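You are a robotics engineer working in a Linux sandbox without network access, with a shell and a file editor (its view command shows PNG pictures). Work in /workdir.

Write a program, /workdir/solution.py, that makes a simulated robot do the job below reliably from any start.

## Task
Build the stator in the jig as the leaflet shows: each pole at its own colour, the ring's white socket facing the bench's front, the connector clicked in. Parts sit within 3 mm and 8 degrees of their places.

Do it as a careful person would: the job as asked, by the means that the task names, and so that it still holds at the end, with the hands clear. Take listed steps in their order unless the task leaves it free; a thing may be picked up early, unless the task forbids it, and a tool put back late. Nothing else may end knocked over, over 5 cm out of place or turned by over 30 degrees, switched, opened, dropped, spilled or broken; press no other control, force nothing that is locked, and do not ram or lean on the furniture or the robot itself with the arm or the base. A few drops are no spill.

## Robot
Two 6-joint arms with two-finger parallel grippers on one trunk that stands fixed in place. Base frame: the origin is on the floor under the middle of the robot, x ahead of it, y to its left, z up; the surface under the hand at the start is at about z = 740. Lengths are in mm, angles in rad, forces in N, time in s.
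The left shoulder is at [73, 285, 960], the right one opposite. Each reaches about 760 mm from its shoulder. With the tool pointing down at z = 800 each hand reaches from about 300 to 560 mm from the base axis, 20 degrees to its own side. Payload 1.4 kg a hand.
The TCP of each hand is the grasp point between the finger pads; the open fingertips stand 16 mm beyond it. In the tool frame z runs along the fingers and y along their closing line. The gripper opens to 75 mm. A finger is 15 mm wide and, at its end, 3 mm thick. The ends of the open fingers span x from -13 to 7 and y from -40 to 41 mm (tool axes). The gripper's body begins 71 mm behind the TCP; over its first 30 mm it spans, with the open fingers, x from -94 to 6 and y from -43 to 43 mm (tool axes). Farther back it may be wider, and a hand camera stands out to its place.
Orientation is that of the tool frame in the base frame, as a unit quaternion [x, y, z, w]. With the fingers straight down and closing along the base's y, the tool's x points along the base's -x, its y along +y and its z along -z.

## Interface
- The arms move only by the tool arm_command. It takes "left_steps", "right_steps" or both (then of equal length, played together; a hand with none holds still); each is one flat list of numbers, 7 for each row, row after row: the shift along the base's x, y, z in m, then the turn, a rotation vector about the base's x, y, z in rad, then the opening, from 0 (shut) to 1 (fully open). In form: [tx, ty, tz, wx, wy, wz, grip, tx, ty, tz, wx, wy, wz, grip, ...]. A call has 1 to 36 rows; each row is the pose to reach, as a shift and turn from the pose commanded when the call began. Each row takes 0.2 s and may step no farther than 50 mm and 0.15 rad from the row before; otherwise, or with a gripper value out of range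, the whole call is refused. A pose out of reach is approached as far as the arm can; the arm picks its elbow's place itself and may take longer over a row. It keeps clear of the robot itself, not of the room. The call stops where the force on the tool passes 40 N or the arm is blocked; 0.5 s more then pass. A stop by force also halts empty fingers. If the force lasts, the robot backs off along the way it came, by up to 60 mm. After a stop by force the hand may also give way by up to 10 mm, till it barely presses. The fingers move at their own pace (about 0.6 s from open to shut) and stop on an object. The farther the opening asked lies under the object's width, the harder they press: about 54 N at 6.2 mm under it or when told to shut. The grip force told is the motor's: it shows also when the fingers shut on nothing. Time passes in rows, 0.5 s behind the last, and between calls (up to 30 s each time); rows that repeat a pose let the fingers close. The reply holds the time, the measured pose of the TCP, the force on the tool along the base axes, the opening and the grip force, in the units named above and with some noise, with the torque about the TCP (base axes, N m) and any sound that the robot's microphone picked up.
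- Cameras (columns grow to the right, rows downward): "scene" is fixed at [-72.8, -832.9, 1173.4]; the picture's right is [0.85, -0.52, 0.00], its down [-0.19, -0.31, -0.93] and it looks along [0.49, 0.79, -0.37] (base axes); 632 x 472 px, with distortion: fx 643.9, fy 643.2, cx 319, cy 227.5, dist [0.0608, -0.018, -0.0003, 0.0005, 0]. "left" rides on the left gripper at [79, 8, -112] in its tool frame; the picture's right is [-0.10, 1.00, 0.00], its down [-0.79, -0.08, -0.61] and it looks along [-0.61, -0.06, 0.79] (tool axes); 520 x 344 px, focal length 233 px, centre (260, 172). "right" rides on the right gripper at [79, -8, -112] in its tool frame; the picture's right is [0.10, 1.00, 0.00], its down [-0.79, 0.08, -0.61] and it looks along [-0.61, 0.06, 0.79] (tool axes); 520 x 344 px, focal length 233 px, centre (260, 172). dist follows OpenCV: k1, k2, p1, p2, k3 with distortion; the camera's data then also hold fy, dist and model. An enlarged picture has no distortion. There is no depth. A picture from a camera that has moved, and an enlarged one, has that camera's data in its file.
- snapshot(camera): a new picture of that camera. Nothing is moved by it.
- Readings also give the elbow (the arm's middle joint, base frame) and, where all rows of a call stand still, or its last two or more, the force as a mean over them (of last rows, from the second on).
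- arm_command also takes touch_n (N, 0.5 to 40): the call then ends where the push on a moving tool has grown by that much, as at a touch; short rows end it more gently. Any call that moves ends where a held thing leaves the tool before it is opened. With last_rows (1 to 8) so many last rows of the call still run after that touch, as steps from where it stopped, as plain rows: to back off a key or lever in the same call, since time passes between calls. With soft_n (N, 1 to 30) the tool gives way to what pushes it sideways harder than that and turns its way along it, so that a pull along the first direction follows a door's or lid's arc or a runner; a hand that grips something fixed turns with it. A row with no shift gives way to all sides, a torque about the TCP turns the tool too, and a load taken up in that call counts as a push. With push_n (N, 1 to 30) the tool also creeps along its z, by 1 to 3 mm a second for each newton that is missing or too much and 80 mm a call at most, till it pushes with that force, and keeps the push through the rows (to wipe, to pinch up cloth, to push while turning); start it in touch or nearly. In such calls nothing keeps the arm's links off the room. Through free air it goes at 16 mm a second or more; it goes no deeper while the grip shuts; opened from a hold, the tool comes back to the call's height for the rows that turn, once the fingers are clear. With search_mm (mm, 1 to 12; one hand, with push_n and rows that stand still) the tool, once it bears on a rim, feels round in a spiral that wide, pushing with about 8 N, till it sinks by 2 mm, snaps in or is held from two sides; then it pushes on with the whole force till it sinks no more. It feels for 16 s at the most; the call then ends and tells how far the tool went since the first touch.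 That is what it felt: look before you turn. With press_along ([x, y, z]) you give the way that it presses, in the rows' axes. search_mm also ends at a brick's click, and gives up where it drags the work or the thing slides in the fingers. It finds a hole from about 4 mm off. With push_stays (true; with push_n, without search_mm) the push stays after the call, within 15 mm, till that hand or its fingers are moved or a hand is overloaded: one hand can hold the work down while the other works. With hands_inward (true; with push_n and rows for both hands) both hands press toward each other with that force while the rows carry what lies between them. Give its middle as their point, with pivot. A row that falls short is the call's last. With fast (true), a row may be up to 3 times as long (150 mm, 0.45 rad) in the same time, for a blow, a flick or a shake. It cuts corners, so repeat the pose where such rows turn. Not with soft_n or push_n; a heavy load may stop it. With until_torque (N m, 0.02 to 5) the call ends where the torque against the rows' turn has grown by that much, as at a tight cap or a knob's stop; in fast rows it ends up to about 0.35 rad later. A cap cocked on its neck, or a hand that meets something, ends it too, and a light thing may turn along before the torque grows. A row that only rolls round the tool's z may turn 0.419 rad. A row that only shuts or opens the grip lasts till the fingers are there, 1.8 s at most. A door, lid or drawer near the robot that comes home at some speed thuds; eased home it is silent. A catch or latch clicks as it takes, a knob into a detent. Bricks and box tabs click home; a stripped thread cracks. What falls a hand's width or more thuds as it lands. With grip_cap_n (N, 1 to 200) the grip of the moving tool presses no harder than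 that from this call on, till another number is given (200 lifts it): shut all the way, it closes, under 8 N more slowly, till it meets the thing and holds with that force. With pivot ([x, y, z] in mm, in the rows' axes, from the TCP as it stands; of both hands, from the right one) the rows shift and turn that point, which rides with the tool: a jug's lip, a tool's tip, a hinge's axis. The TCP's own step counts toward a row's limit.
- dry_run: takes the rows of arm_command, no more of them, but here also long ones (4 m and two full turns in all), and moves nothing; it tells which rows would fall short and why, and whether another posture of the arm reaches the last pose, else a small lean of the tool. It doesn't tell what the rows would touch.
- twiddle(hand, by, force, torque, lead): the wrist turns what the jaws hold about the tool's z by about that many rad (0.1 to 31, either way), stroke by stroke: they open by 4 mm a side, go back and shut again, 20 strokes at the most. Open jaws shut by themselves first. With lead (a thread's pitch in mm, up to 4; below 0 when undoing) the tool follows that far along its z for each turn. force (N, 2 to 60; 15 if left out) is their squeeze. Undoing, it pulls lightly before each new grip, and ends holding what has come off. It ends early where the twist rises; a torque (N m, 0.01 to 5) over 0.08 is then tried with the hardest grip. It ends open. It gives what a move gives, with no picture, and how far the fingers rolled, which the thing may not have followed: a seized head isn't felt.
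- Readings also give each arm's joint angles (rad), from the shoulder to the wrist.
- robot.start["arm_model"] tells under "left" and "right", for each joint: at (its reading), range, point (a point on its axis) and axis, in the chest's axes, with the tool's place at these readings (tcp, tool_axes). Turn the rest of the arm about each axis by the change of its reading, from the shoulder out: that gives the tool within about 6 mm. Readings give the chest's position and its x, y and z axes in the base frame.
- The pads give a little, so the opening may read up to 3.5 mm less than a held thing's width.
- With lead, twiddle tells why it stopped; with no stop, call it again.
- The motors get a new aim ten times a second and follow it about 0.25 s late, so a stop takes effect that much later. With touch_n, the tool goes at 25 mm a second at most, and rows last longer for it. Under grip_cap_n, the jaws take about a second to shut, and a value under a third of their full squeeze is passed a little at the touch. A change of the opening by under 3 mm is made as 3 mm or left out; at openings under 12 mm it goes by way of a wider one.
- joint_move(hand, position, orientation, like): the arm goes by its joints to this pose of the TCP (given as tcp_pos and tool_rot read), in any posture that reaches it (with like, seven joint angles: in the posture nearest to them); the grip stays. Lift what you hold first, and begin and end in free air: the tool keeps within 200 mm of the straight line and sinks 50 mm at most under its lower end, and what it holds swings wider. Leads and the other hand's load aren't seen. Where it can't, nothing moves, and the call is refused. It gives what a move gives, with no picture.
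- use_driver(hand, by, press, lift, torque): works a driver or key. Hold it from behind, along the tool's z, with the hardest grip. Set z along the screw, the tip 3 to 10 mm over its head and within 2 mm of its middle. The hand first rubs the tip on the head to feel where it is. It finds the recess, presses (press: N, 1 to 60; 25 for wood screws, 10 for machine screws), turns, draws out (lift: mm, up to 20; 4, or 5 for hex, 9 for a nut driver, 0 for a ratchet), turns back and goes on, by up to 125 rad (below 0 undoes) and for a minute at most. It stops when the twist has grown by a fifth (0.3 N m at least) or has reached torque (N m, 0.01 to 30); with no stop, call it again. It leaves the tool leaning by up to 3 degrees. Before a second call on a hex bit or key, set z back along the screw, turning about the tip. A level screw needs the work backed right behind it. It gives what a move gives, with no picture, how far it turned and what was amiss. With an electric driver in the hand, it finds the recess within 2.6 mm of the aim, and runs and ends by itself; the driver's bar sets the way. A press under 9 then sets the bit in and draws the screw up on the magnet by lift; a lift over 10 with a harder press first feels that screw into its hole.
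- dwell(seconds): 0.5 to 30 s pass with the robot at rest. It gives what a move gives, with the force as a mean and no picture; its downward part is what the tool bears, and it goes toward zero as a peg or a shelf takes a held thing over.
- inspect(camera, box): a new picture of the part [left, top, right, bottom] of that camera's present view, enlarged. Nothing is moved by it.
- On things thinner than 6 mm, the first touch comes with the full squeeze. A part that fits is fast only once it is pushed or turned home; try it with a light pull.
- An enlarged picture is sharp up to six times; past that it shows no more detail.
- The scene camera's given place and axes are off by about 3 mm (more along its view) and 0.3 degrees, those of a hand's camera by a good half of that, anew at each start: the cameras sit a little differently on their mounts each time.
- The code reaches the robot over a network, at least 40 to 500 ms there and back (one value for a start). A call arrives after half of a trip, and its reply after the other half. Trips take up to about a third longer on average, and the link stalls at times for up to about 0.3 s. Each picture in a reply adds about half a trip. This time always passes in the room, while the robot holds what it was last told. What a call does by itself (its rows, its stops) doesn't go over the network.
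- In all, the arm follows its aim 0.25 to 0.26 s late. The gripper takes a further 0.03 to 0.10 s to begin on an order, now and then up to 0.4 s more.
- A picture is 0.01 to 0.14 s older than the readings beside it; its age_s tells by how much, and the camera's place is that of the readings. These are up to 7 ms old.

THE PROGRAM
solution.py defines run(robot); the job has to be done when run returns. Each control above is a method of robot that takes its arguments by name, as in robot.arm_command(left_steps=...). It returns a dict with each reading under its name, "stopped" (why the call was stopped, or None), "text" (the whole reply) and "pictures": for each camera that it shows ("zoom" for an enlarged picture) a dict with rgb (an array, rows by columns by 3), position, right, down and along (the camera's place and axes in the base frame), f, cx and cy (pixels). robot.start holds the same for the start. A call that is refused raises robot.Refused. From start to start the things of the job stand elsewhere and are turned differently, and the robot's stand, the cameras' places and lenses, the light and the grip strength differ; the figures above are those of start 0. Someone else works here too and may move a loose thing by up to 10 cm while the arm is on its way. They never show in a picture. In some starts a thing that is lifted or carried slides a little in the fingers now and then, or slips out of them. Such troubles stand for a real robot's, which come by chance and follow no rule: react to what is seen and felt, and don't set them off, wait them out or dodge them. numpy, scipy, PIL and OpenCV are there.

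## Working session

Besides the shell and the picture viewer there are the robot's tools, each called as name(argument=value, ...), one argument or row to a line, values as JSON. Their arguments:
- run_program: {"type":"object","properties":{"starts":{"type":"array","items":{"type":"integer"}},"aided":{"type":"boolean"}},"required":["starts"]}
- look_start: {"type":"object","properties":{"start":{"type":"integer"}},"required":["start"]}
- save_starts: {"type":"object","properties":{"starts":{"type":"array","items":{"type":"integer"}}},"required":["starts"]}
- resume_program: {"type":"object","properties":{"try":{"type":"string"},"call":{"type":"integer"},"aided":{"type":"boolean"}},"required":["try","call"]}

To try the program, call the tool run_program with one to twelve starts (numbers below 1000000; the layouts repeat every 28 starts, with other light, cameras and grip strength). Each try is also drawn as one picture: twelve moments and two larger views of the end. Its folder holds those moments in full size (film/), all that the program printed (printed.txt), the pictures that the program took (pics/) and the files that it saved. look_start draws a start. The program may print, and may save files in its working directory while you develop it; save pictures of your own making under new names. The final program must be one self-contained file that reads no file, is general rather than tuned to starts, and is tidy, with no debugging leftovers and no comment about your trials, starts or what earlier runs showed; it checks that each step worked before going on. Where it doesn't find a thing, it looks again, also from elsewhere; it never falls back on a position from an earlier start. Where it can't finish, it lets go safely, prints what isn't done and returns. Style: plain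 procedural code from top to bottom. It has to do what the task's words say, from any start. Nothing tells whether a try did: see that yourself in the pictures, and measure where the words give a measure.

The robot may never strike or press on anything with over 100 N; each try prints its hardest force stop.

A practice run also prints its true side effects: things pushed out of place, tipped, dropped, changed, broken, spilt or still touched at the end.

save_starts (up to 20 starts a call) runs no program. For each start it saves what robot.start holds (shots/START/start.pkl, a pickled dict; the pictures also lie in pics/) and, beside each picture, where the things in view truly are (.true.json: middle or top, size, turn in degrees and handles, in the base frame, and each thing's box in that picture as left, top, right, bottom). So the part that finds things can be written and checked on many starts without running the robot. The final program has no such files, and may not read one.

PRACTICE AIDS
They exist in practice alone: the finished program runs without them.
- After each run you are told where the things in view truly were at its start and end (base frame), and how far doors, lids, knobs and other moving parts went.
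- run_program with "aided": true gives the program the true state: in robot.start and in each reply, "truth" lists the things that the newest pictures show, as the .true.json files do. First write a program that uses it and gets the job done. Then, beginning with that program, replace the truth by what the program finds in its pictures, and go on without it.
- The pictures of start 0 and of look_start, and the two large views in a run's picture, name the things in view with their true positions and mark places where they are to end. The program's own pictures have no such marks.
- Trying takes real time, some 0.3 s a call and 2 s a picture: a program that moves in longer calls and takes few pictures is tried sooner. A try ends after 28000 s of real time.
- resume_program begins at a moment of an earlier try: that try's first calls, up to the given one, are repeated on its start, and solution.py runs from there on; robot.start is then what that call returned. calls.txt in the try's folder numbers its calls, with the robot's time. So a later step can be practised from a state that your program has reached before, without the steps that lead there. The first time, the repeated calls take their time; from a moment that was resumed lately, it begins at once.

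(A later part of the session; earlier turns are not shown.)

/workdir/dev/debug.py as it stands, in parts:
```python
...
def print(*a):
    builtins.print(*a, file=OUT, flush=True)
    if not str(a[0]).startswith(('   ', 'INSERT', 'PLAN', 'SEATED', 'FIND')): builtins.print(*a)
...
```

run_program(
  starts=[24,25,26,27,112,114,116,118,120,122,123,125],
)

```text
start 24: the program ran to its end; ended at 1376 s after 912 calls; force stops 0; side effects: none; picture: runs/035_start24/film.png
truly, at the start (base frame, mm): red wound pole middle [337.0, 115.0, 753.0], turned 148.0 degrees; yellow wound pole middle [452.0, 131.0, 753.0], turned -145.0 degrees; blue wound pole middle [491.0, 142.0, 753.0], turned -147.0 degrees; red wound pole middle [417.0, 133.0, 753.0], turned -179.0 degrees; yellow wound pole middle [495.0, 187.0, 753.0], turned -96.0 degrees; blue wound pole middle [342.0, 160.0, 753.0], turned -165.0 degrees; red wound pole middle [512.0, 295.0, 753.0], turned -160.0 degrees; yellow wound pole middle [457.0, 259.0, 753.0], turned 56.0 degrees; blue wound pole middle [364.0, 213.0, 753.0], turned -130.0 degrees; stator shell middle [374.0, 43.0, 751.0], turned -55.0 degrees; bus ring middle [424.0, -257.0, 749.0], turned -84.0 degrees; rotor can middle [490.0, -127.0, 759.0], turned -3.0 degrees; phase connector middle [545.0, -225.0, 754.0], turned -90.0 degrees; nine-pole stator leaflet middle [741.0, 70.0, 873.0], turned -80.0 degrees
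truly, at the end (base frame, mm): yellow wound pole middle [491.0, 30.0, 767.0], turned 100.0 degrees; stator shell middle [494.0, 10.0, 773.0], turned -54.0 degrees; bus ring middle [493.0, 10.0, 789.0], turned -90.0 degrees; rotor can middle [494.0, 10.0, 785.0], turned -1.0 degrees; phase connector middle [472.0, 10.0, 803.0], turned -91.0 degrees
The stator is built.

start 25: the program ran to its end; ended at 982 s after 726 calls; force stops 0; side effects: none; picture: runs/035_start25/film.png
truly, at the start (base frame, mm): red wound pole middle [338.0, 120.0, 753.0], turned 145.0 degrees; yellow wound pole middle [552.0, 143.0, 753.0], turned -137.0 degrees; blue wound pole middle [630.0, 166.0, 753.0], turned 174.0 degrees; red wound pole middle [412.0, 148.0, 753.0], turned 136.0 degrees; yellow wound pole middle [516.0, 217.0, 753.0], turned -79.0 degrees; blue wound pole middle [497.0, 160.0, 753.0], turned -154.0 degrees; red wound pole middle [567.0, 203.0, 753.0], turned -81.0 degrees; yellow wound pole middle [468.0, 216.0, 753.0], turned 153.0 degrees; blue wound pole middle [634.0, 287.0, 753.0], turned -134.0 degrees; stator shell middle [349.0, 27.0, 751.0], turned 69.0 degrees; bus ring middle [436.0, -147.0, 749.0], turned -132.0 degrees; rotor can middle [605.0, 13.0, 759.0], turned -173.0 degrees; phase connector middle [528.0, -58.0, 744.0], turned 26.0 degrees
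truly, at the end (base frame, mm): red wound pole middle [506.0, 78.0, 767.0], turned 60.0 degrees; yellow wound pole middle [491.0, 80.0, 767.0], turned 100.0 degrees; blue wound pole middle [479.0, 73.0, 767.0], turned 141.0 degrees; stator shell middle [495.0, 60.0, 773.0], turned 69.0 degrees; bus ring middle [495.0, 59.0, 789.0], turned -90.0 degrees; rotor can middle [495.0, 59.0, 785.0], turned -175.0 degrees; phase connector middle [473.0, 59.0, 803.0], turned 87.0 degrees
The stator is built.

start 26: the program ran to its end; ended at 1206 s after 704 calls; force stops 0; side effects: none; picture: runs/035_start26/film.png
truly, at the start (base frame, mm): red wound pole middle [478.0, 75.0, 753.0], turned 154.0 degrees; yellow wound pole middle [594.0, 17.0, 753.0], turned -148.0 degrees; blue wound pole middle [503.0, 149.0, 753.0], turned 30.0 degrees; red wound pole middle [609.0, 227.0, 753.0], turned 129.0 degrees; yellow wound pole middle [462.0, 140.0, 753.0], turned -29.0 degrees; blue wound pole middle [565.0, 174.0, 753.0], turned -166.0 degrees; red wound pole middle [652.0, 250.0, 753.0], turned 166.0 degrees; yellow wound pole middle [293.0, 143.0, 753.0], turned -95.0 degrees; blue wound pole middle [426.0, 194.0, 753.0], turned 82.0 degrees; stator shell middle [511.0, -148.0, 751.0], turned 82.0 degrees; bus ring middle [383.0, -260.0, 749.0], turned -35.0 degrees; rotor can middle [407.0, 73.0, 759.0], turned 33.0 degrees; phase connector middle [545.0, -225.0, 754.0], turned -90.0 degrees
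truly, at the end (base frame, mm): yellow wound pole middle [479.0, -4.0, 767.0], turned -140.0 degrees; yellow wound pole middle [491.0, 30.0, 767.0], turned 100.0 degrees; stator shell middle [494.0, 11.0, 773.0], turned 82.0 degrees; bus ring middle [494.0, 11.0, 789.0], turned -89.0 degrees; rotor can middle [494.0, 10.0, 785.0], turned 29.0 degrees; phase connector middle [472.0, 10.0, 803.0], turned -89.0 degrees
The stator is built.

start 27: the program ran to its end; ended at 1191 s after 687 calls; force stops 0; side effects: none; picture: runs/035_start27/film.png
truly, at the start (base frame, mm): red wound pole middle [360.0, -105.0, 753.0], turned 168.0 degrees; yellow wound pole middle [313.0, -22.0, 753.0], turned -155.0 degrees; blue wound pole middle [489.0, -74.0, 753.0], turned 38.0 degrees; red wound pole middle [573.0, -81.0, 753.0], turned 134.0 degrees; yellow wound pole middle [611.0, -58.0, 753.0], turned 177.0 degrees; blue wound pole middle [446.0, -44.0, 753.0], turned 163.0 degrees; red wound pole middle [447.0, 57.0, 753.0], turned 168.0 degrees; yellow wound pole middle [514.0, 78.0, 753.0], turned -169.0 degrees; blue wound pole middle [411.0, 115.0, 753.0], turned -150.0 degrees; stator shell middle [359.0, -201.0, 751.0], turned 64.0 degrees; bus ring middle [318.0, -307.0, 749.0], turned -48.0 degrees; rotor can middle [544.0, -4.0, 759.0], turned -21.0 degrees; phase connector middle [578.0, -409.0, 744.0], turned 69.0 degrees
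truly, at the end (base frame, mm): red wound pole middle [424.0, -141.0, 767.0], turned -179.0 degrees; yellow wound pole middle [429.0, -153.0, 767.0], turned -140.0 degrees; blue wound pole middle [463.0, -134.0, 767.0], turned 20.0 degrees; red wound pole middle [455.0, -158.0, 767.0], turned -59.0 degrees; yellow wound pole middle [464.0, -147.0, 767.0], turned -20.0 degrees; blue wound pole middle [429.0, -127.0, 767.0], turned 139.0 degrees; red wound pole middle [455.0, -123.0, 767.0], turned 59.0 degrees; yellow wound pole middle [441.0, -121.0, 767.0], turned 98.0 degrees; blue wound pole middle [442.0, -160.0, 767.0], turned -98.0 degrees; stator shell middle [444.0, -141.0, 773.0], turned 35.0 degrees; bus ring middle [445.0, -141.0, 789.0], turned -88.0 degrees; rotor can middle [445.0, -141.0, 785.0], turned -18.0 degrees; phase connector middle [423.0, -142.0, 803.0], turned 91.0 degrees
The stator is built.

start 112: the program ran to its end; ended at 1086 s after 627 calls; force stops 0; side effects: none; picture: runs/035_start112/film.png
truly, at the start (base frame, mm): red wound pole middle [336.0, -44.0, 753.0], turned -153.0 degrees; yellow wound pole middle [537.0, -32.0, 753.0], turned -158.0 degrees; blue wound pole middle [392.0, -54.0, 753.0], turned 45.0 degrees; red wound pole middle [424.0, -6.0, 753.0], turned -121.0 degrees; yellow wound pole middle [495.0, -33.0, 753.0], turned -24.0 degrees; blue wound pole middle [267.0, -2.0, 753.0], turned -157.0 degrees; red wound pole middle [511.0, 107.0, 753.0], turned 165.0 degrees; yellow wound pole middle [307.0, 7.0, 753.0], turned 156.0 degrees; blue wound pole middle [355.0, 59.0, 753.0], turned -150.0 degrees; stator shell middle [268.0, -348.0, 751.0], turned 92.0 degrees; bus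 ring middle [422.0, -430.0, 749.0], turned -69.0 degrees; rotor can middle [525.0, -169.0, 759.0], turned 154.0 degrees; phase connector middle [439.0, -352.0, 744.0], turned -173.0 degrees; nine-pole stator leaflet middle [726.0, -166.0, 873.0], turned -100.0 degrees
truly, at the end (base frame, mm): red wound pole middle [424.0, -140.0, 767.0], turned -179.0 degrees; yellow wound pole middle [441.0, -120.0, 767.0], turned 100.0 degrees; blue wound pole middle [441.0, -160.0, 767.0], turned -101.0 degrees; yellow wound pole middle [463.0, -147.0, 767.0], turned -19.0 degrees; blue wound pole middle [429.0, -126.0, 767.0], turned 140.0 degrees; red wound pole middle [455.0, -123.0, 767.0], turned 59.0 degrees; yellow wound pole middle [429.0, -153.0, 767.0], turned -141.0 degrees; blue wound pole middle [463.0, -133.0, 767.0], turned 20.0 degrees; stator shell middle [443.0, -141.0, 773.0], turned 177.0 degrees; bus ring middle [443.0, -141.0, 789.0], turned -87.0 degrees; rotor can middle [444.0, -140.0, 785.0], turned 151.0 degrees; phase connector middle [422.0, -142.0, 803.0], turned 91.0 degrees
The stator is built.

start 114: the program ran to its end; ended at 989 s after 750 calls; force stops 0; side effects: none; picture: runs/035_start114/film.png
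truly, at the start (base frame, mm): red wound pole middle [475.0, 20.0, 753.0], turned 86.0 degrees; yellow wound pole middle [393.0, 113.0, 753.0], turned -108.0 degrees; blue wound pole middle [499.0, 99.0, 753.0], turned 165.0 degrees; red wound pole middle [549.0, 96.0, 753.0], turned 137.0 degrees; yellow wound pole middle [494.0, 163.0, 753.0], turned -173.0 degrees; blue wound pole middle [335.0, 58.0, 753.0], turned -159.0 degrees; red wound pole middle [556.0, 196.0, 753.0], turned 87.0 degrees; yellow wound pole middle [428.0, 125.0, 753.0], turned 177.0 degrees; blue wound pole middle [485.0, 252.0, 753.0], turned -71.0 degrees; stator shell middle [402.0, -114.0, 751.0], turned -49.0 degrees; bus ring middle [386.0, -218.0, 749.0], turned -42.0 degrees; rotor can middle [379.0, -32.0, 759.0], turned 131.0 degrees; phase connector middle [610.0, -219.0, 744.0], turned 178.0 degrees
truly, at the end (base frame, mm): red wound pole middle [474.0, -40.0, 767.0], turned -180.0 degrees; yellow wound pole middle [479.0, -53.0, 767.0], turned -141.0 degrees; blue wound pole middle [513.0, -33.0, 767.0], turned 19.0 degrees; red wound pole middle [505.0, -58.0, 767.0], turned -59.0 degrees; yellow wound pole middle [513.0, -47.0, 767.0], turned -20.0 degrees; blue wound pole middle [479.0, -27.0, 767.0], turned 140.0 degrees; red wound pole middle [505.0, -23.0, 767.0], turned 59.0 degrees; yellow wound pole middle [491.0, -21.0, 767.0], turned 99.0 degrees; blue wound pole middle [492.0, -61.0, 767.0], turned -100.0 degrees; stator shell middle [494.0, -40.0, 773.0], turned -49.0 degrees; bus ring middle [494.0, -41.0, 789.0], turned -91.0 degrees; rotor can middle [494.0, -41.0, 785.0], turned 132.0 degrees; phase connector middle [472.0, -41.0, 803.0], turned 88.0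 degrees
The stator is built.

start 116: the program ran to its end; ended at 997 s after 666 calls; force stops 0; side effects: none; picture: runs/035_start116/film.png
truly, at the start (base frame, mm): red wound pole middle [284.0, 112.0, 753.0], turned 140.0 degrees; yellow wound pole middle [442.0, 96.0, 753.0], turned -148.0 degrees; blue wound pole middle [517.0, 138.0, 753.0], turned 175.0 degrees; red wound pole middle [481.0, 99.0, 753.0], turned 109.0 degrees; yellow wound pole middle [574.0, 124.0, 753.0], turned 160.0 degrees; blue wound pole middle [426.0, 147.0, 753.0], turned -141.0 degrees; red wound pole middle [479.0, 148.0, 753.0], turned 119.0 degrees; yellow wound pole middle [345.0, 131.0, 753.0], turned -160.0 degrees; blue wound pole middle [385.0, 160.0, 753.0], turned -131.0 degrees; stator shell middle [327.0, -122.0, 751.0], turned -51.0 degrees; bus ring middle [406.0, -275.0, 749.0], turned -92.0 degrees; rotor can middle [545.0, 26.0, 759.0], turned -109.0 degrees; phase connector middle [495.0, -225.0, 754.0], turned -90.0 degrees
truly, at the end (base frame, mm): yellow wound pole middle [429.0, -3.0, 767.0], turned -140.0 degrees; stator shell middle [444.0, 11.0, 773.0], turned -109.0 degrees; bus ring middle [444.0, 11.0, 789.0], turned -89.0 degrees; rotor can middle [444.0, 11.0, 785.0], turned -110.0 degrees; phase connector middle [422.0, 11.0, 803.0], turned -89.0 degrees
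The stator is built.

start 118: the program ran to its end; ended at 1071 s after 716 calls; force stops 0; side effects: none; picture: runs/035_start118/film.png
truly, at the start (base frame, mm): red wound pole middle [440.0, 67.0, 753.0], turned 156.0 degrees; yellow wound pole middle [444.0, 124.0, 753.0], turned 127.0 degrees; blue wound pole middle [503.0, 78.0, 753.0], turned -19.0 degrees; red wound pole middle [503.0, 143.0, 753.0], turned -86.0 degrees; yellow wound pole middle [606.0, 86.0, 753.0], turned -149.0 degrees; blue wound pole middle [584.0, 193.0, 753.0], turned 177.0 degrees; red wound pole middle [587.0, 269.0, 753.0], turned 163.0 degrees; yellow wound pole middle [481.0, 298.0, 753.0], turned -147.0 degrees; blue wound pole middle [546.0, 152.0, 753.0], turned -157.0 degrees; stator shell middle [393.0, 197.0, 751.0], turned -162.0 degrees; bus ring middle [403.0, -163.0, 749.0], turned -40.0 degrees; rotor can middle [414.0, -44.0, 759.0], turned 97.0 degrees; phase connector middle [498.0, -245.0, 744.0], turned -151.0 degrees
truly, at the end (base frame, mm): yellow wound pole middle [542.0, 30.0, 767.0], turned 100.0 degrees; red wound pole middle [524.0, 10.0, 767.0], turned -179.0 degrees; yellow wound pole middle [529.0, -3.0, 767.0], turned -140.0 degrees; stator shell middle [544.0, 11.0, 773.0], turned -159.0 degrees; bus ring middle [544.0, 11.0, 789.0], turned -91.0 degrees; rotor can middle [545.0, 10.0, 785.0], turned 100.0 degrees; phase connector middle [523.0, 11.0, 803.0], turned 89.0 degrees
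The stator is built.

start 120: the program ran to its end; ended at 814 s after 686 calls; force stops 0; side effects: none; picture: runs/035_start120/film.png
truly, at the start (base frame, mm): red wound pole middle [358.0, 104.0, 753.0], turned 142.0 degrees; yellow wound pole middle [406.0, 53.0, 753.0], turned -180.0 degrees; blue wound pole middle [471.0, 84.0, 753.0], turned -164.0 degrees; red wound pole middle [439.0, 147.0, 753.0], turned -176.0 degrees; yellow wound pole middle [502.0, 151.0, 753.0], turned -68.0 degrees; blue wound pole middle [296.0, 147.0, 753.0], turned 169.0 degrees; red wound pole middle [546.0, 232.0, 753.0], turned -175.0 degrees; yellow wound pole middle [400.0, 106.0, 753.0], turned -177.0 degrees; blue wound pole middle [516.0, 193.0, 753.0], turned -5.0 degrees; stator shell middle [306.0, 0.0, 751.0], turned 131.0 degrees; bus ring middle [296.0, -267.0, 749.0], turned -65.0 degrees; rotor can middle [414.0, -181.0, 759.0], turned 35.0 degrees; phase connector middle [495.0, -275.0, 754.0], turned -90.0 degrees; nine-pole stator leaflet middle [704.0, -33.0, 873.0], turned -107.0 degrees
truly, at the end (base frame, mm): red wound pole middle [425.0, -40.0, 767.0], turned -180.0 degrees; yellow wound pole middle [442.0, -20.0, 767.0], turned 99.0 degrees; blue wound pole middle [430.0, -27.0, 767.0], turned 140.0 degrees; red wound pole middle [455.0, -58.0, 767.0], turned -59.0 degrees; yellow wound pole middle [464.0, -47.0, 767.0], turned -19.0 degrees; blue wound pole middle [441.0, -60.0, 767.0], turned -100.0 degrees; red wound pole middle [455.0, -23.0, 767.0], turned 59.0 degrees; yellow wound pole middle [429.0, -53.0, 767.0], turned -141.0 degrees; blue wound pole middle [464.0, -33.0, 767.0], turned 20.0 degrees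; stator shell middle [444.0, -40.0, 773.0], turned 69.0 degrees; bus ring middle [445.0, -40.0, 789.0], turned -89.0 degrees; rotor can middle [445.0, -40.0, 785.0], turned -170.0 degrees; phase connector middle [423.0, -41.0, 803.0], turned -89.0 degrees
The stator is built.

start 122: the program ran to its end; ended at 1113 s after 836 calls; force stops 0; side effects: none; picture: runs/035_start122/film.png
truly, at the start (base frame, mm): red wound pole middle [424.0, -137.0, 753.0], turned 175.0 degrees; yellow wound pole middle [526.0, -71.0, 753.0], turned -117.0 degrees; blue wound pole middle [545.0, -34.0, 753.0], turned 171.0 degrees; red wound pole middle [367.0, -66.0, 753.0], turned 159.0 degrees; yellow wound pole middle [546.0, 8.0, 753.0], turned -156.0 degrees; blue wound pole middle [400.0, -13.0, 753.0], turned 168.0 degrees; red wound pole middle [647.0, -22.0, 753.0], turned -150.0 degrees; yellow wound pole middle [300.0, 57.0, 753.0], turned 148.0 degrees; blue wound pole middle [418.0, 106.0, 753.0], turned -130.0 degrees; stator shell middle [330.0, -160.0, 751.0], turned -86.0 degrees; bus ring middle [300.0, -253.0, 749.0], turned 28.0 degrees; rotor can middle [431.0, -455.0, 759.0], turned 8.0 degrees; phase connector middle [495.0, -362.0, 744.0], turned -123.0 degrees
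truly, at the end (base frame, mm): yellow wound pole middle [514.0, -147.0, 767.0], turned -19.0 degrees; blue wound pole middle [513.0, -133.0, 767.0], turned 19.0 degrees; yellow wound pole middle [491.0, -120.0, 767.0], turned 100.0 degrees; blue wound pole middle [480.0, -127.0, 767.0], turned 141.0 degrees; red wound pole middle [505.0, -157.0, 767.0], turned -59.0 degrees; yellow wound pole middle [479.0, -153.0, 767.0], turned -141.0 degrees; blue wound pole middle [491.0, -160.0, 767.0], turned -100.0 degrees; stator shell middle [494.0, -140.0, 773.0], turned -150.0 degrees; bus ring middle [493.0, -141.0, 789.0], turned -88.0 degrees; rotor can middle [494.0, -141.0, 785.0], turned 41.0 degrees; phase connector middle [472.0, -142.0, 803.0], turned 91.0 degrees
The stator is built.

start 123: the program ran to its end; ended at 1503 s after 842 calls; force stops 0; side effects: none; picture: runs/035_start123/film.png
truly, at the start (base frame, mm): red wound pole middle [522.0, 50.0, 753.0], turned 151.0 degrees; yellow wound pole middle [363.0, 1.0, 753.0], turned 170.0 degrees; blue wound pole middle [576.0, 93.0, 753.0], turned 71.0 degrees; red wound pole middle [431.0, 44.0, 753.0], turned 149.0 degrees; yellow wound pole middle [501.0, 135.0, 753.0], turned 177.0 degrees; blue wound pole middle [340.0, 92.0, 753.0], turned -81.0 degrees; red wound pole middle [498.0, 225.0, 753.0], turned 133.0 degrees; yellow wound pole middle [381.0, 141.0, 753.0], turned -139.0 degrees; blue wound pole middle [415.0, 97.0, 753.0], turned -144.0 degrees; stator shell middle [520.0, -107.0, 751.0], turned 130.0 degrees; bus ring middle [351.0, -321.0, 749.0], turned -75.0 degrees; rotor can middle [362.0, -205.0, 759.0], turned 100.0 degrees; phase connector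 middle [487.0, -190.0, 744.0], turned 76.0 degrees
truly, at the end (base frame, mm): yellow wound pole middle [429.0, -53.0, 767.0], turned -140.0 degrees; red wound pole middle [424.0, -41.0, 767.0], turned -180.0 degrees; blue wound pole middle [429.0, -27.0, 767.0], turned 141.0 degrees; blue wound pole middle [441.0, -60.0, 767.0], turned -100.0 degrees; stator shell middle [444.0, -41.0, 773.0], turned 158.0 degrees; bus ring middle [444.0, -41.0, 789.0], turned -90.0 degrees; rotor can middle [445.0, -40.0, 785.0], turned -171.0 degrees; phase connector middle [423.0, -40.0, 803.0], turned 91.0 degrees
The stator is built.

start 125: the program ran to its end; ended at 2149 s after 1156 calls; force stops 0; side effects: none; picture: runs/035_start125/film.png
truly, at the start (base frame, mm): red wound pole middle [403.0, 4.0, 753.0], turned 176.0 degrees; yellow wound pole middle [624.0, 27.0, 753.0], turned -63.0 degrees; blue wound pole middle [520.0, 60.0, 753.0], turned -158.0 degrees; red wound pole middle [595.0, 101.0, 753.0], turned -167.0 degrees; yellow wound pole middle [490.0, 154.0, 753.0], turned -162.0 degrees; blue wound pole middle [528.0, 123.0, 753.0], turned -49.0 degrees; red wound pole middle [484.0, 253.0, 753.0], turned -176.0 degrees; yellow wound pole middle [351.0, 130.0, 753.0], turned 122.0 degrees; blue wound pole middle [497.0, 211.0, 753.0], turned -179.0 degrees; stator shell middle [490.0, -158.0, 751.0], turned -19.0 degrees; bus ring middle [421.0, -253.0, 749.0], turned -26.0 degrees; rotor can middle [314.0, -75.0, 759.0], turned 58.0 degrees; phase connector middle [532.0, -308.0, 744.0], turned -97.0 degrees
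truly, at the end (base frame, mm): red wound pole middle [505.0, -58.0, 767.0], turned -58.0 degrees; yellow wound pole middle [513.0, -47.0, 767.0], turned -20.0 degrees; blue wound pole middle [491.0, -60.0, 767.0], turned -100.0 degrees; red wound pole middle [474.0, -40.0, 767.0], turned -180.0 degrees; yellow wound pole middle [479.0, -53.0, 767.0], turned -140.0 degrees; blue wound pole middle [479.0, -27.0, 767.0], turned 140.0 degrees; red wound pole middle [505.0, -23.0, 767.0], turned 60.0 degrees; yellow wound pole middle [491.0, -20.0, 767.0], turned 100.0 degrees; blue wound pole middle [513.0, -34.0, 767.0], turned 20.0 degrees; stator shell middle [493.0, -40.0, 773.0], turned -19.0 degrees; bus ring middle [494.0, -41.0, 789.0], turned -90.0 degrees; rotor can middle [494.0, -40.0, 785.0], turned 30.0 degrees; phase connector middle [472.0, -41.0, 803.0], turned 88.0 degrees
The stator is built.
```

```bash
cd /workdir && cat src/*.py | cmp - solution.py && echo "solution.py unchanged"; ls runs/035_start24 runs/035_start24/film 2>/dev/null | head -30 | tr '\n' ' '; echo; for s in 24 25 26 27 112 114 116 118 120 122 123 125; do d=runs/035_start$s; echo "$s: joint_moves after set-up: $(awk '$1>4 && /joint_move/ {printf "%s(%ss) ",$1,$2}' $d/calls.txt) | snapshots $(grep -c snapshot $d/calls.txt) | $(cat $d/printed.txt)"; done
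python - <<'E'
import cv2,numpy as np
ims=[]
for s in (24,25,26,27,112,114,116,118,120,122,123,125):
    im=cv2.imread(f'/workdir/runs/035_start{s}/film.png')
    if im is None: print(s,'no film'); continue
    im=cv2.resize(im[600:,:640],(427,267),interpolation=cv2.INTER_AREA); cv2.putText(im,str(s),(4,20),0,0.7,(0,255,255),2); ims.append(im)
if ims:
    while len(ims)%3: ims.append(ims[0]*0)
    cv2.imwrite('/workdir/tmp/ends.png',np.vstack([np.hstack(ims[i:i+3]) for i in range(0,len(ims),3)]))
E
```

```text
solution.py unchanged
runs/035_start24: calls.txt film film.png pics printed.txt solution.py  runs/035_start24/film: 00_0s.png 01_36s.png 02_94s.png 03_136s.png 04_194s.png 05_288s.png 06_481s.png 07_663s.png 08_818s.png 09_971s.png 10_1201s.png 11_1376s.png 
24: joint_moves after set-up: 231(363.0s)  | snapshots 54 | The stator is built.
25: joint_moves after set-up:  | snapshots 23 | The stator is built.
26: joint_moves after set-up:  | snapshots 29 | The stator is built.
27: joint_moves after set-up:  | snapshots 22 | The stator is built.
112: joint_moves after set-up:  | snapshots 21 | The stator is built.
114: joint_moves after set-up:  | snapshots 25 | The stator is built.
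116: joint_moves after set-up:  | snapshots 20 | The stator is built.
118: joint_moves after set-up:  | snapshots 26 | The stator is built.
120: joint_moves after set-up:  | snapshots 25 | The stator is built.
122: joint_moves after set-up:  | snapshots 25 | The stator is built.
123: joint_moves after set-up:  | snapshots 37 | The stator is built.
125: joint_moves after set-up: 127(239.9s)  | snapshots 39 | The stator is built.
```

View /workdir/runs/035_start125/film.png

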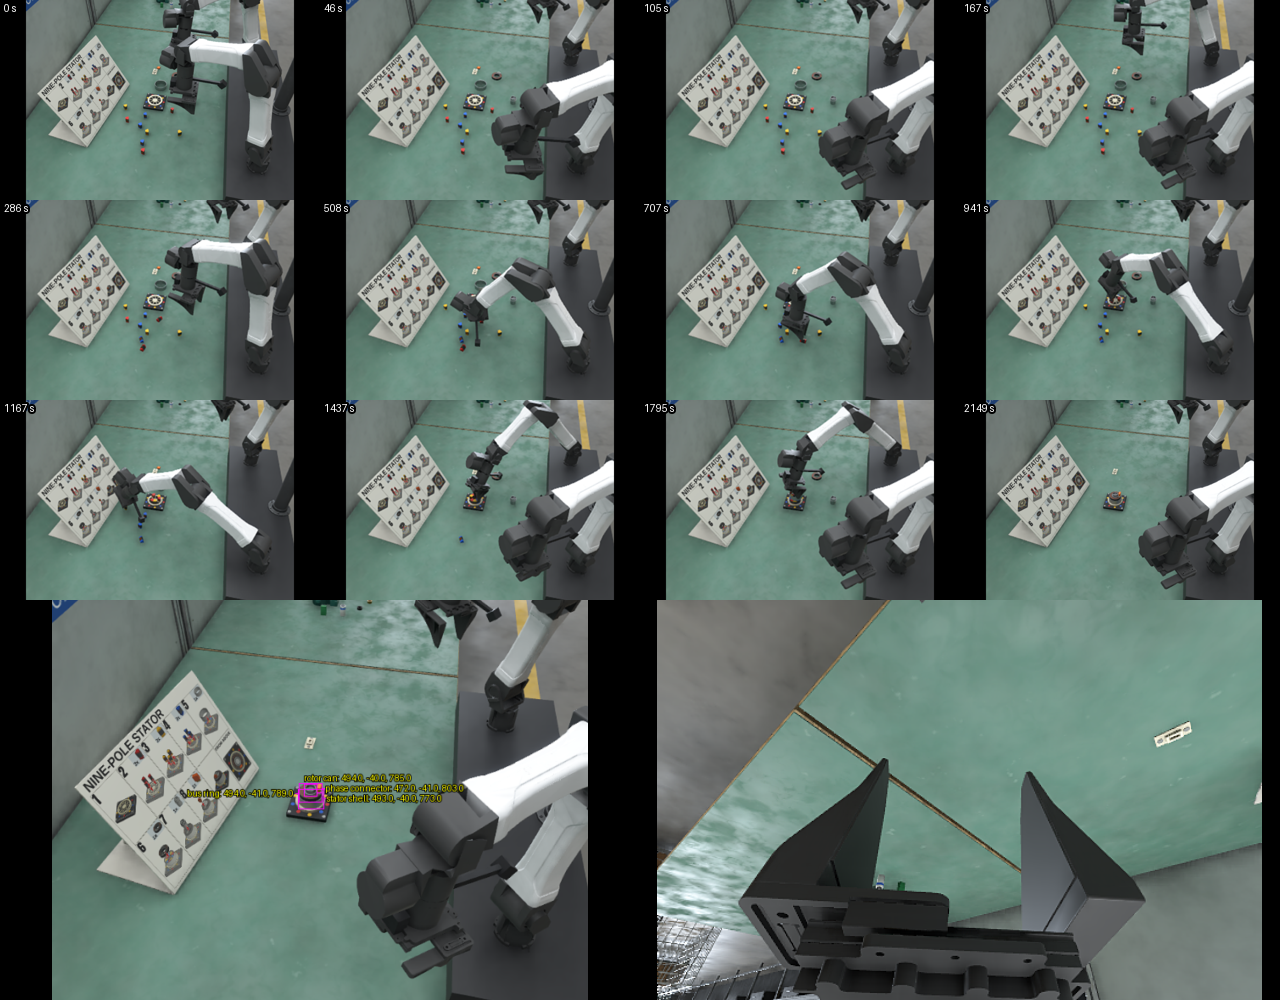

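```bash
cd /workdir && python - <<'E'
import cv2,numpy as np,glob,re
ims=[]
for s in (24,25,26,27,112,114,116,118,120,122,123,125):
    d=f'/workdir/runs/035_start{s}'
    calls=[l.split()[3] for l in open(d+'/calls.txt')]
    code=''.join({'snapshot':'S','inspect':'i'}.get(c,'m') for c in calls)
    runs=[m for m in re.finditer('Si{10,}',code) if m.start()>300]
    at=runs[-1].start()+1
    k=sum(c in 'Si' for c in code[:at])
    fs=sorted([f for f in glob.glob(d+'/pics/*.png') if not f.split('/')[-1].startswith('000')],key=lambda f:int(f.split('/')[-1].split('_')[0]))
    print(s,len(fs),sum(c in 'Si' for c in code),'pole checks at calls',[m.start() for m in runs],fs[min(k,len(fs)-1)][-14:])
    im=cv2.imread(fs[min(k,len(fs)-1)]); im=cv2.resize(im[22:322,110:410],(300,300)); cv2.putText(im,str(s),(4,20),0,0.7,(0,255,255),2); ims.append(im)
cv2.imwrite('/workdir/tmp/poles.png',np.vstack([np.hstack(ims[i:i+4]) for i in range(0,12,4)]))
E
```

```text
24 540 540 pole checks at calls [654] s/709_zoom.png
25 428 428 pole checks at calls [498] s/546_zoom.png
26 415 415 pole checks at calls [495] s/547_zoom.png
27 391 391 pole checks at calls [479] s/530_zoom.png
112 368 368 pole checks at calls [448] s/500_zoom.png
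114 433 433 pole checks at calls [539] s/589_zoom.png
116 388 388 pole checks at calls [461] s/510_zoom.png
118 418 418 pole checks at calls [524] s/571_zoom.png
120 411 411 pole checks at calls [481] s/528_zoom.png
122 478 478 pole checks at calls [609] s/658_zoom.png
123 491 491 pole checks at calls [599] s/654_zoom.png
125 652 652 pole checks at calls [920] s/984_zoom.png
```

View /workdir/tmp/poles.png

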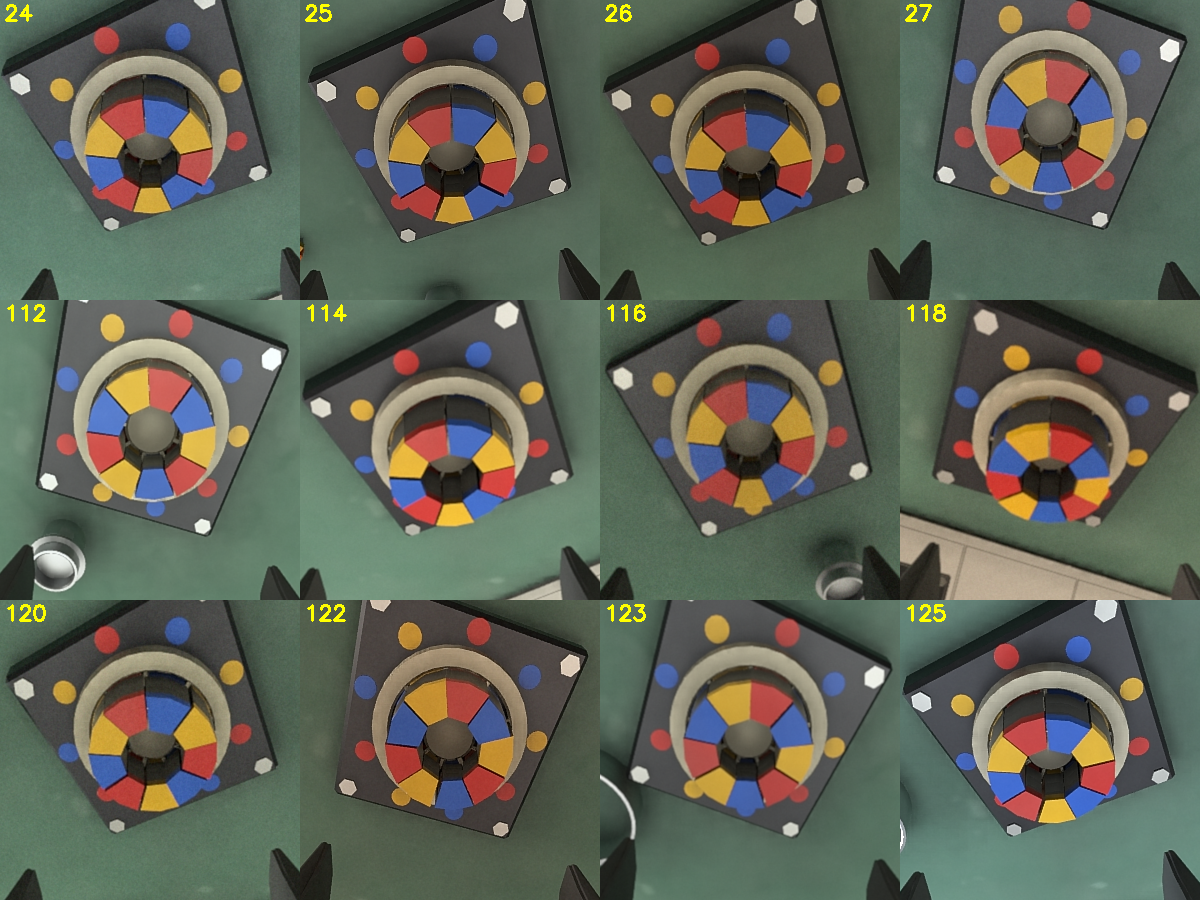

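View /workdir/tmp/ends.png

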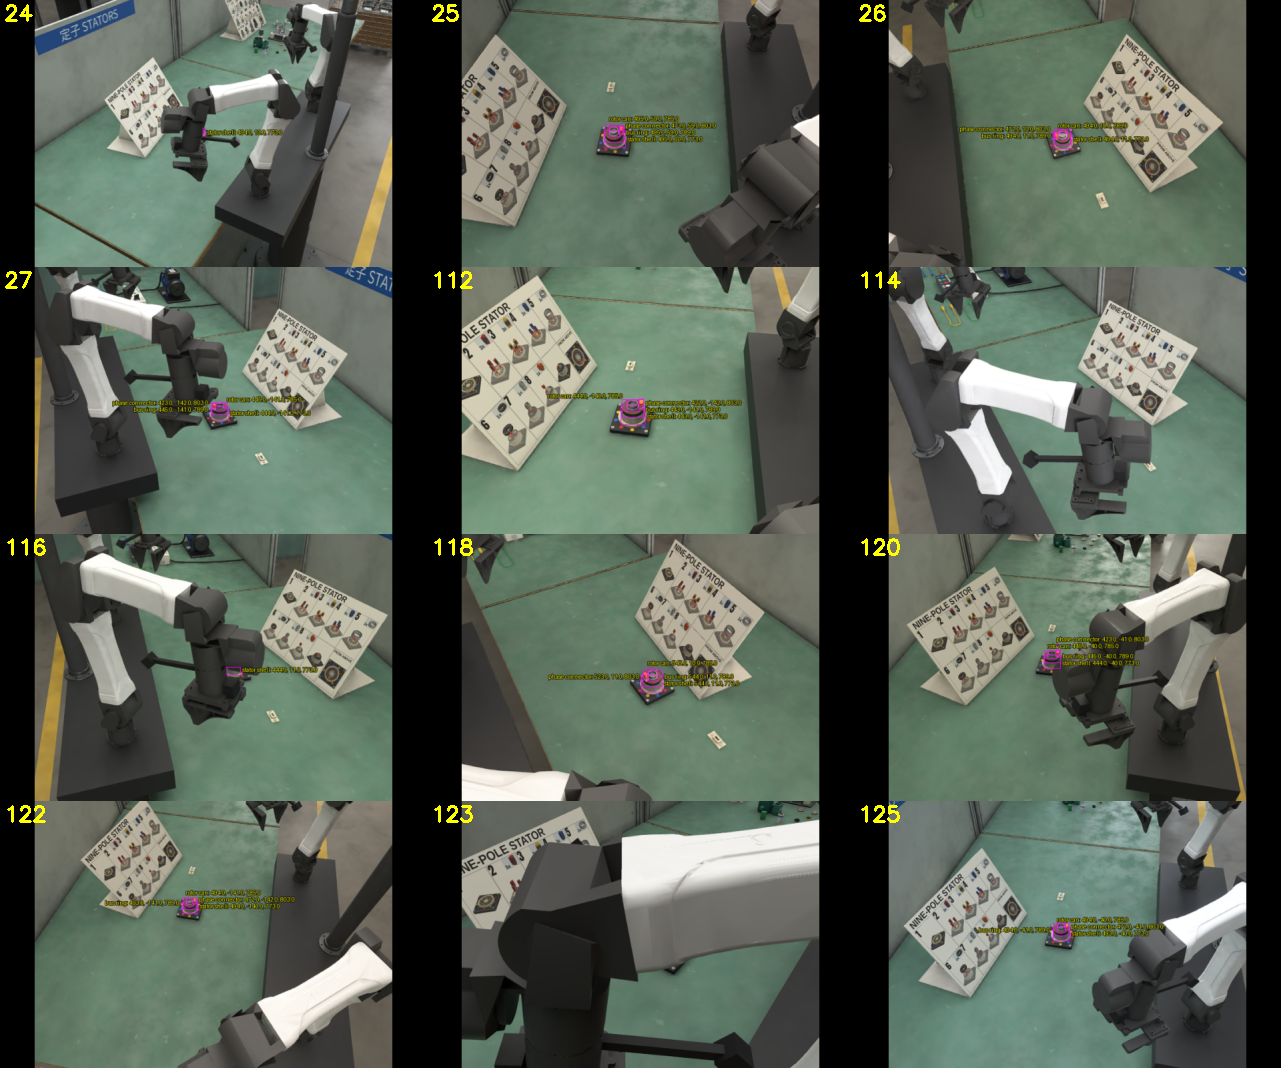

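```bash
cd /workdir && python - <<'E'
import cv2,numpy as np,glob,re
def load(s):
    d=f'/workdir/runs/035_start{s}'
    calls=[l.split()[3] for l in open(d+'/calls.txt')]
    code=''.join({'snapshot':'S','inspect':'i'}.get(c,'m') for c in calls)
    fs=sorted([f for f in glob.glob(d+'/pics/*.png') if not f.split('/')[-1].startswith('000')],key=lambda f:int(f.split('/')[-1].split('_')[0]))
    return code,dict(zip([i+1 for i,c in enumerate(code) if c in 'Si'],fs))
rows=[]
for s in (24,25,26,27,112,114,116,118,120,122,123,125):
    code,P=load(s); S=[i+1 for i,c in enumerate(code) if c=='S' and i>115]; print(s,'whole pictures after the survey, at calls',S)
for s,at in ((24,231),(125,127),(123,None)):
    code,P=load(s); S=[i+1 for i,c in enumerate(code) if c=='S' and i>115]
    at=at or S[0]
    before=[c for c in P if c<at][-3:]; after=[c for c in S if c>at][:2]; after=[after[-1]+1] if code[after[-1]]=='i' else [after[-1]]
    ims=[]
    for c in before+after:
        im=cv2.resize(cv2.imread(P[c]),(312,206)); cv2.putText(im,f'{s} call {c}',(4,18),0,0.55,(0,255,255),1,16); ims.append(im)
    rows.append(np.hstack(ims))
cv2.imwrite('/workdir/tmp/a.png',np.vstack(rows))
E
```

```text
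24 whole pictures after the survey, at calls [193, 198, 236, 241, 246, 250, 261, 271, 276, 281, 285, 289, 292, 294, 598, 655, 820, 825, 827, 831, 833, 835, 838, 840, 843, 845, 847, 850, 907]
25 whole pictures after the survey, at calls [499, 721]
26 whole pictures after the survey, at calls [496, 696, 699]
27 whole pictures after the survey, at calls [480, 493, 682]
112 whole pictures after the survey, at calls [449, 622]
114 whole pictures after the survey, at calls [540, 745]
116 whole pictures after the survey, at calls [462, 661]
118 whole pictures after the survey, at calls [525, 711]
120 whole pictures after the survey, at calls [482, 681]
122 whole pictures after the survey, at calls [610, 831]
123 whole pictures after the survey, at calls [365, 600, 730, 735, 737, 741, 743, 745, 748, 751, 754, 757, 759, 837]
125 whole pictures after the survey, at calls [132, 136, 144, 155, 160, 162, 165, 168, 171, 174, 176, 393, 837, 921, 1151]
```

View /workdir/tmp/a.png

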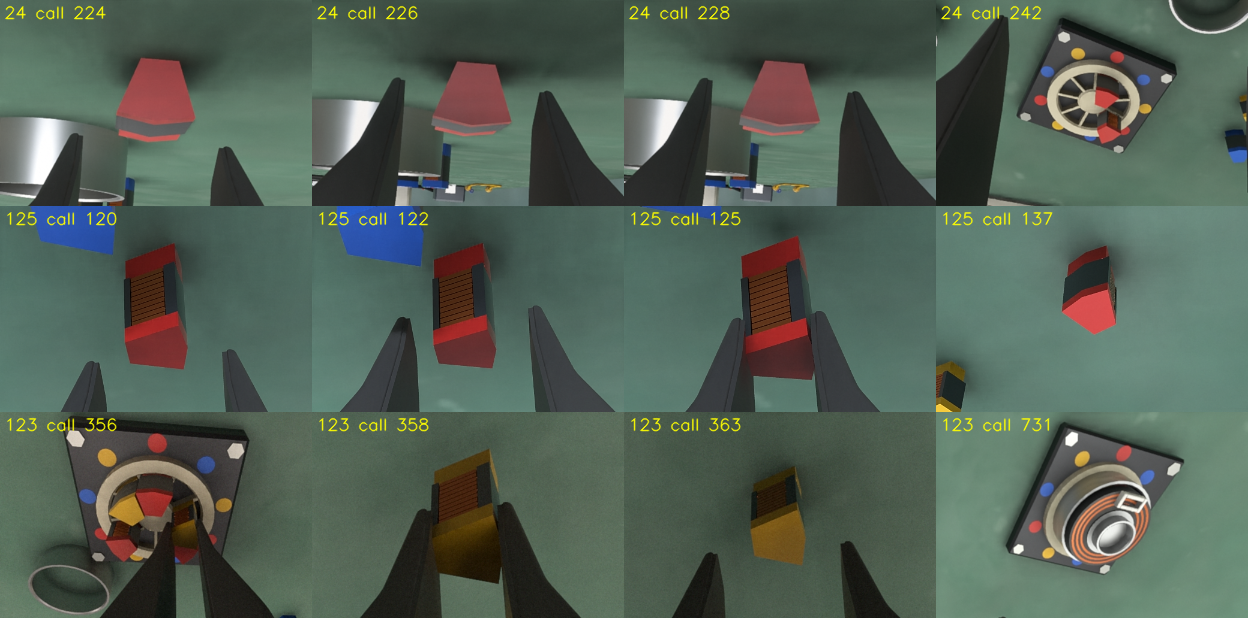

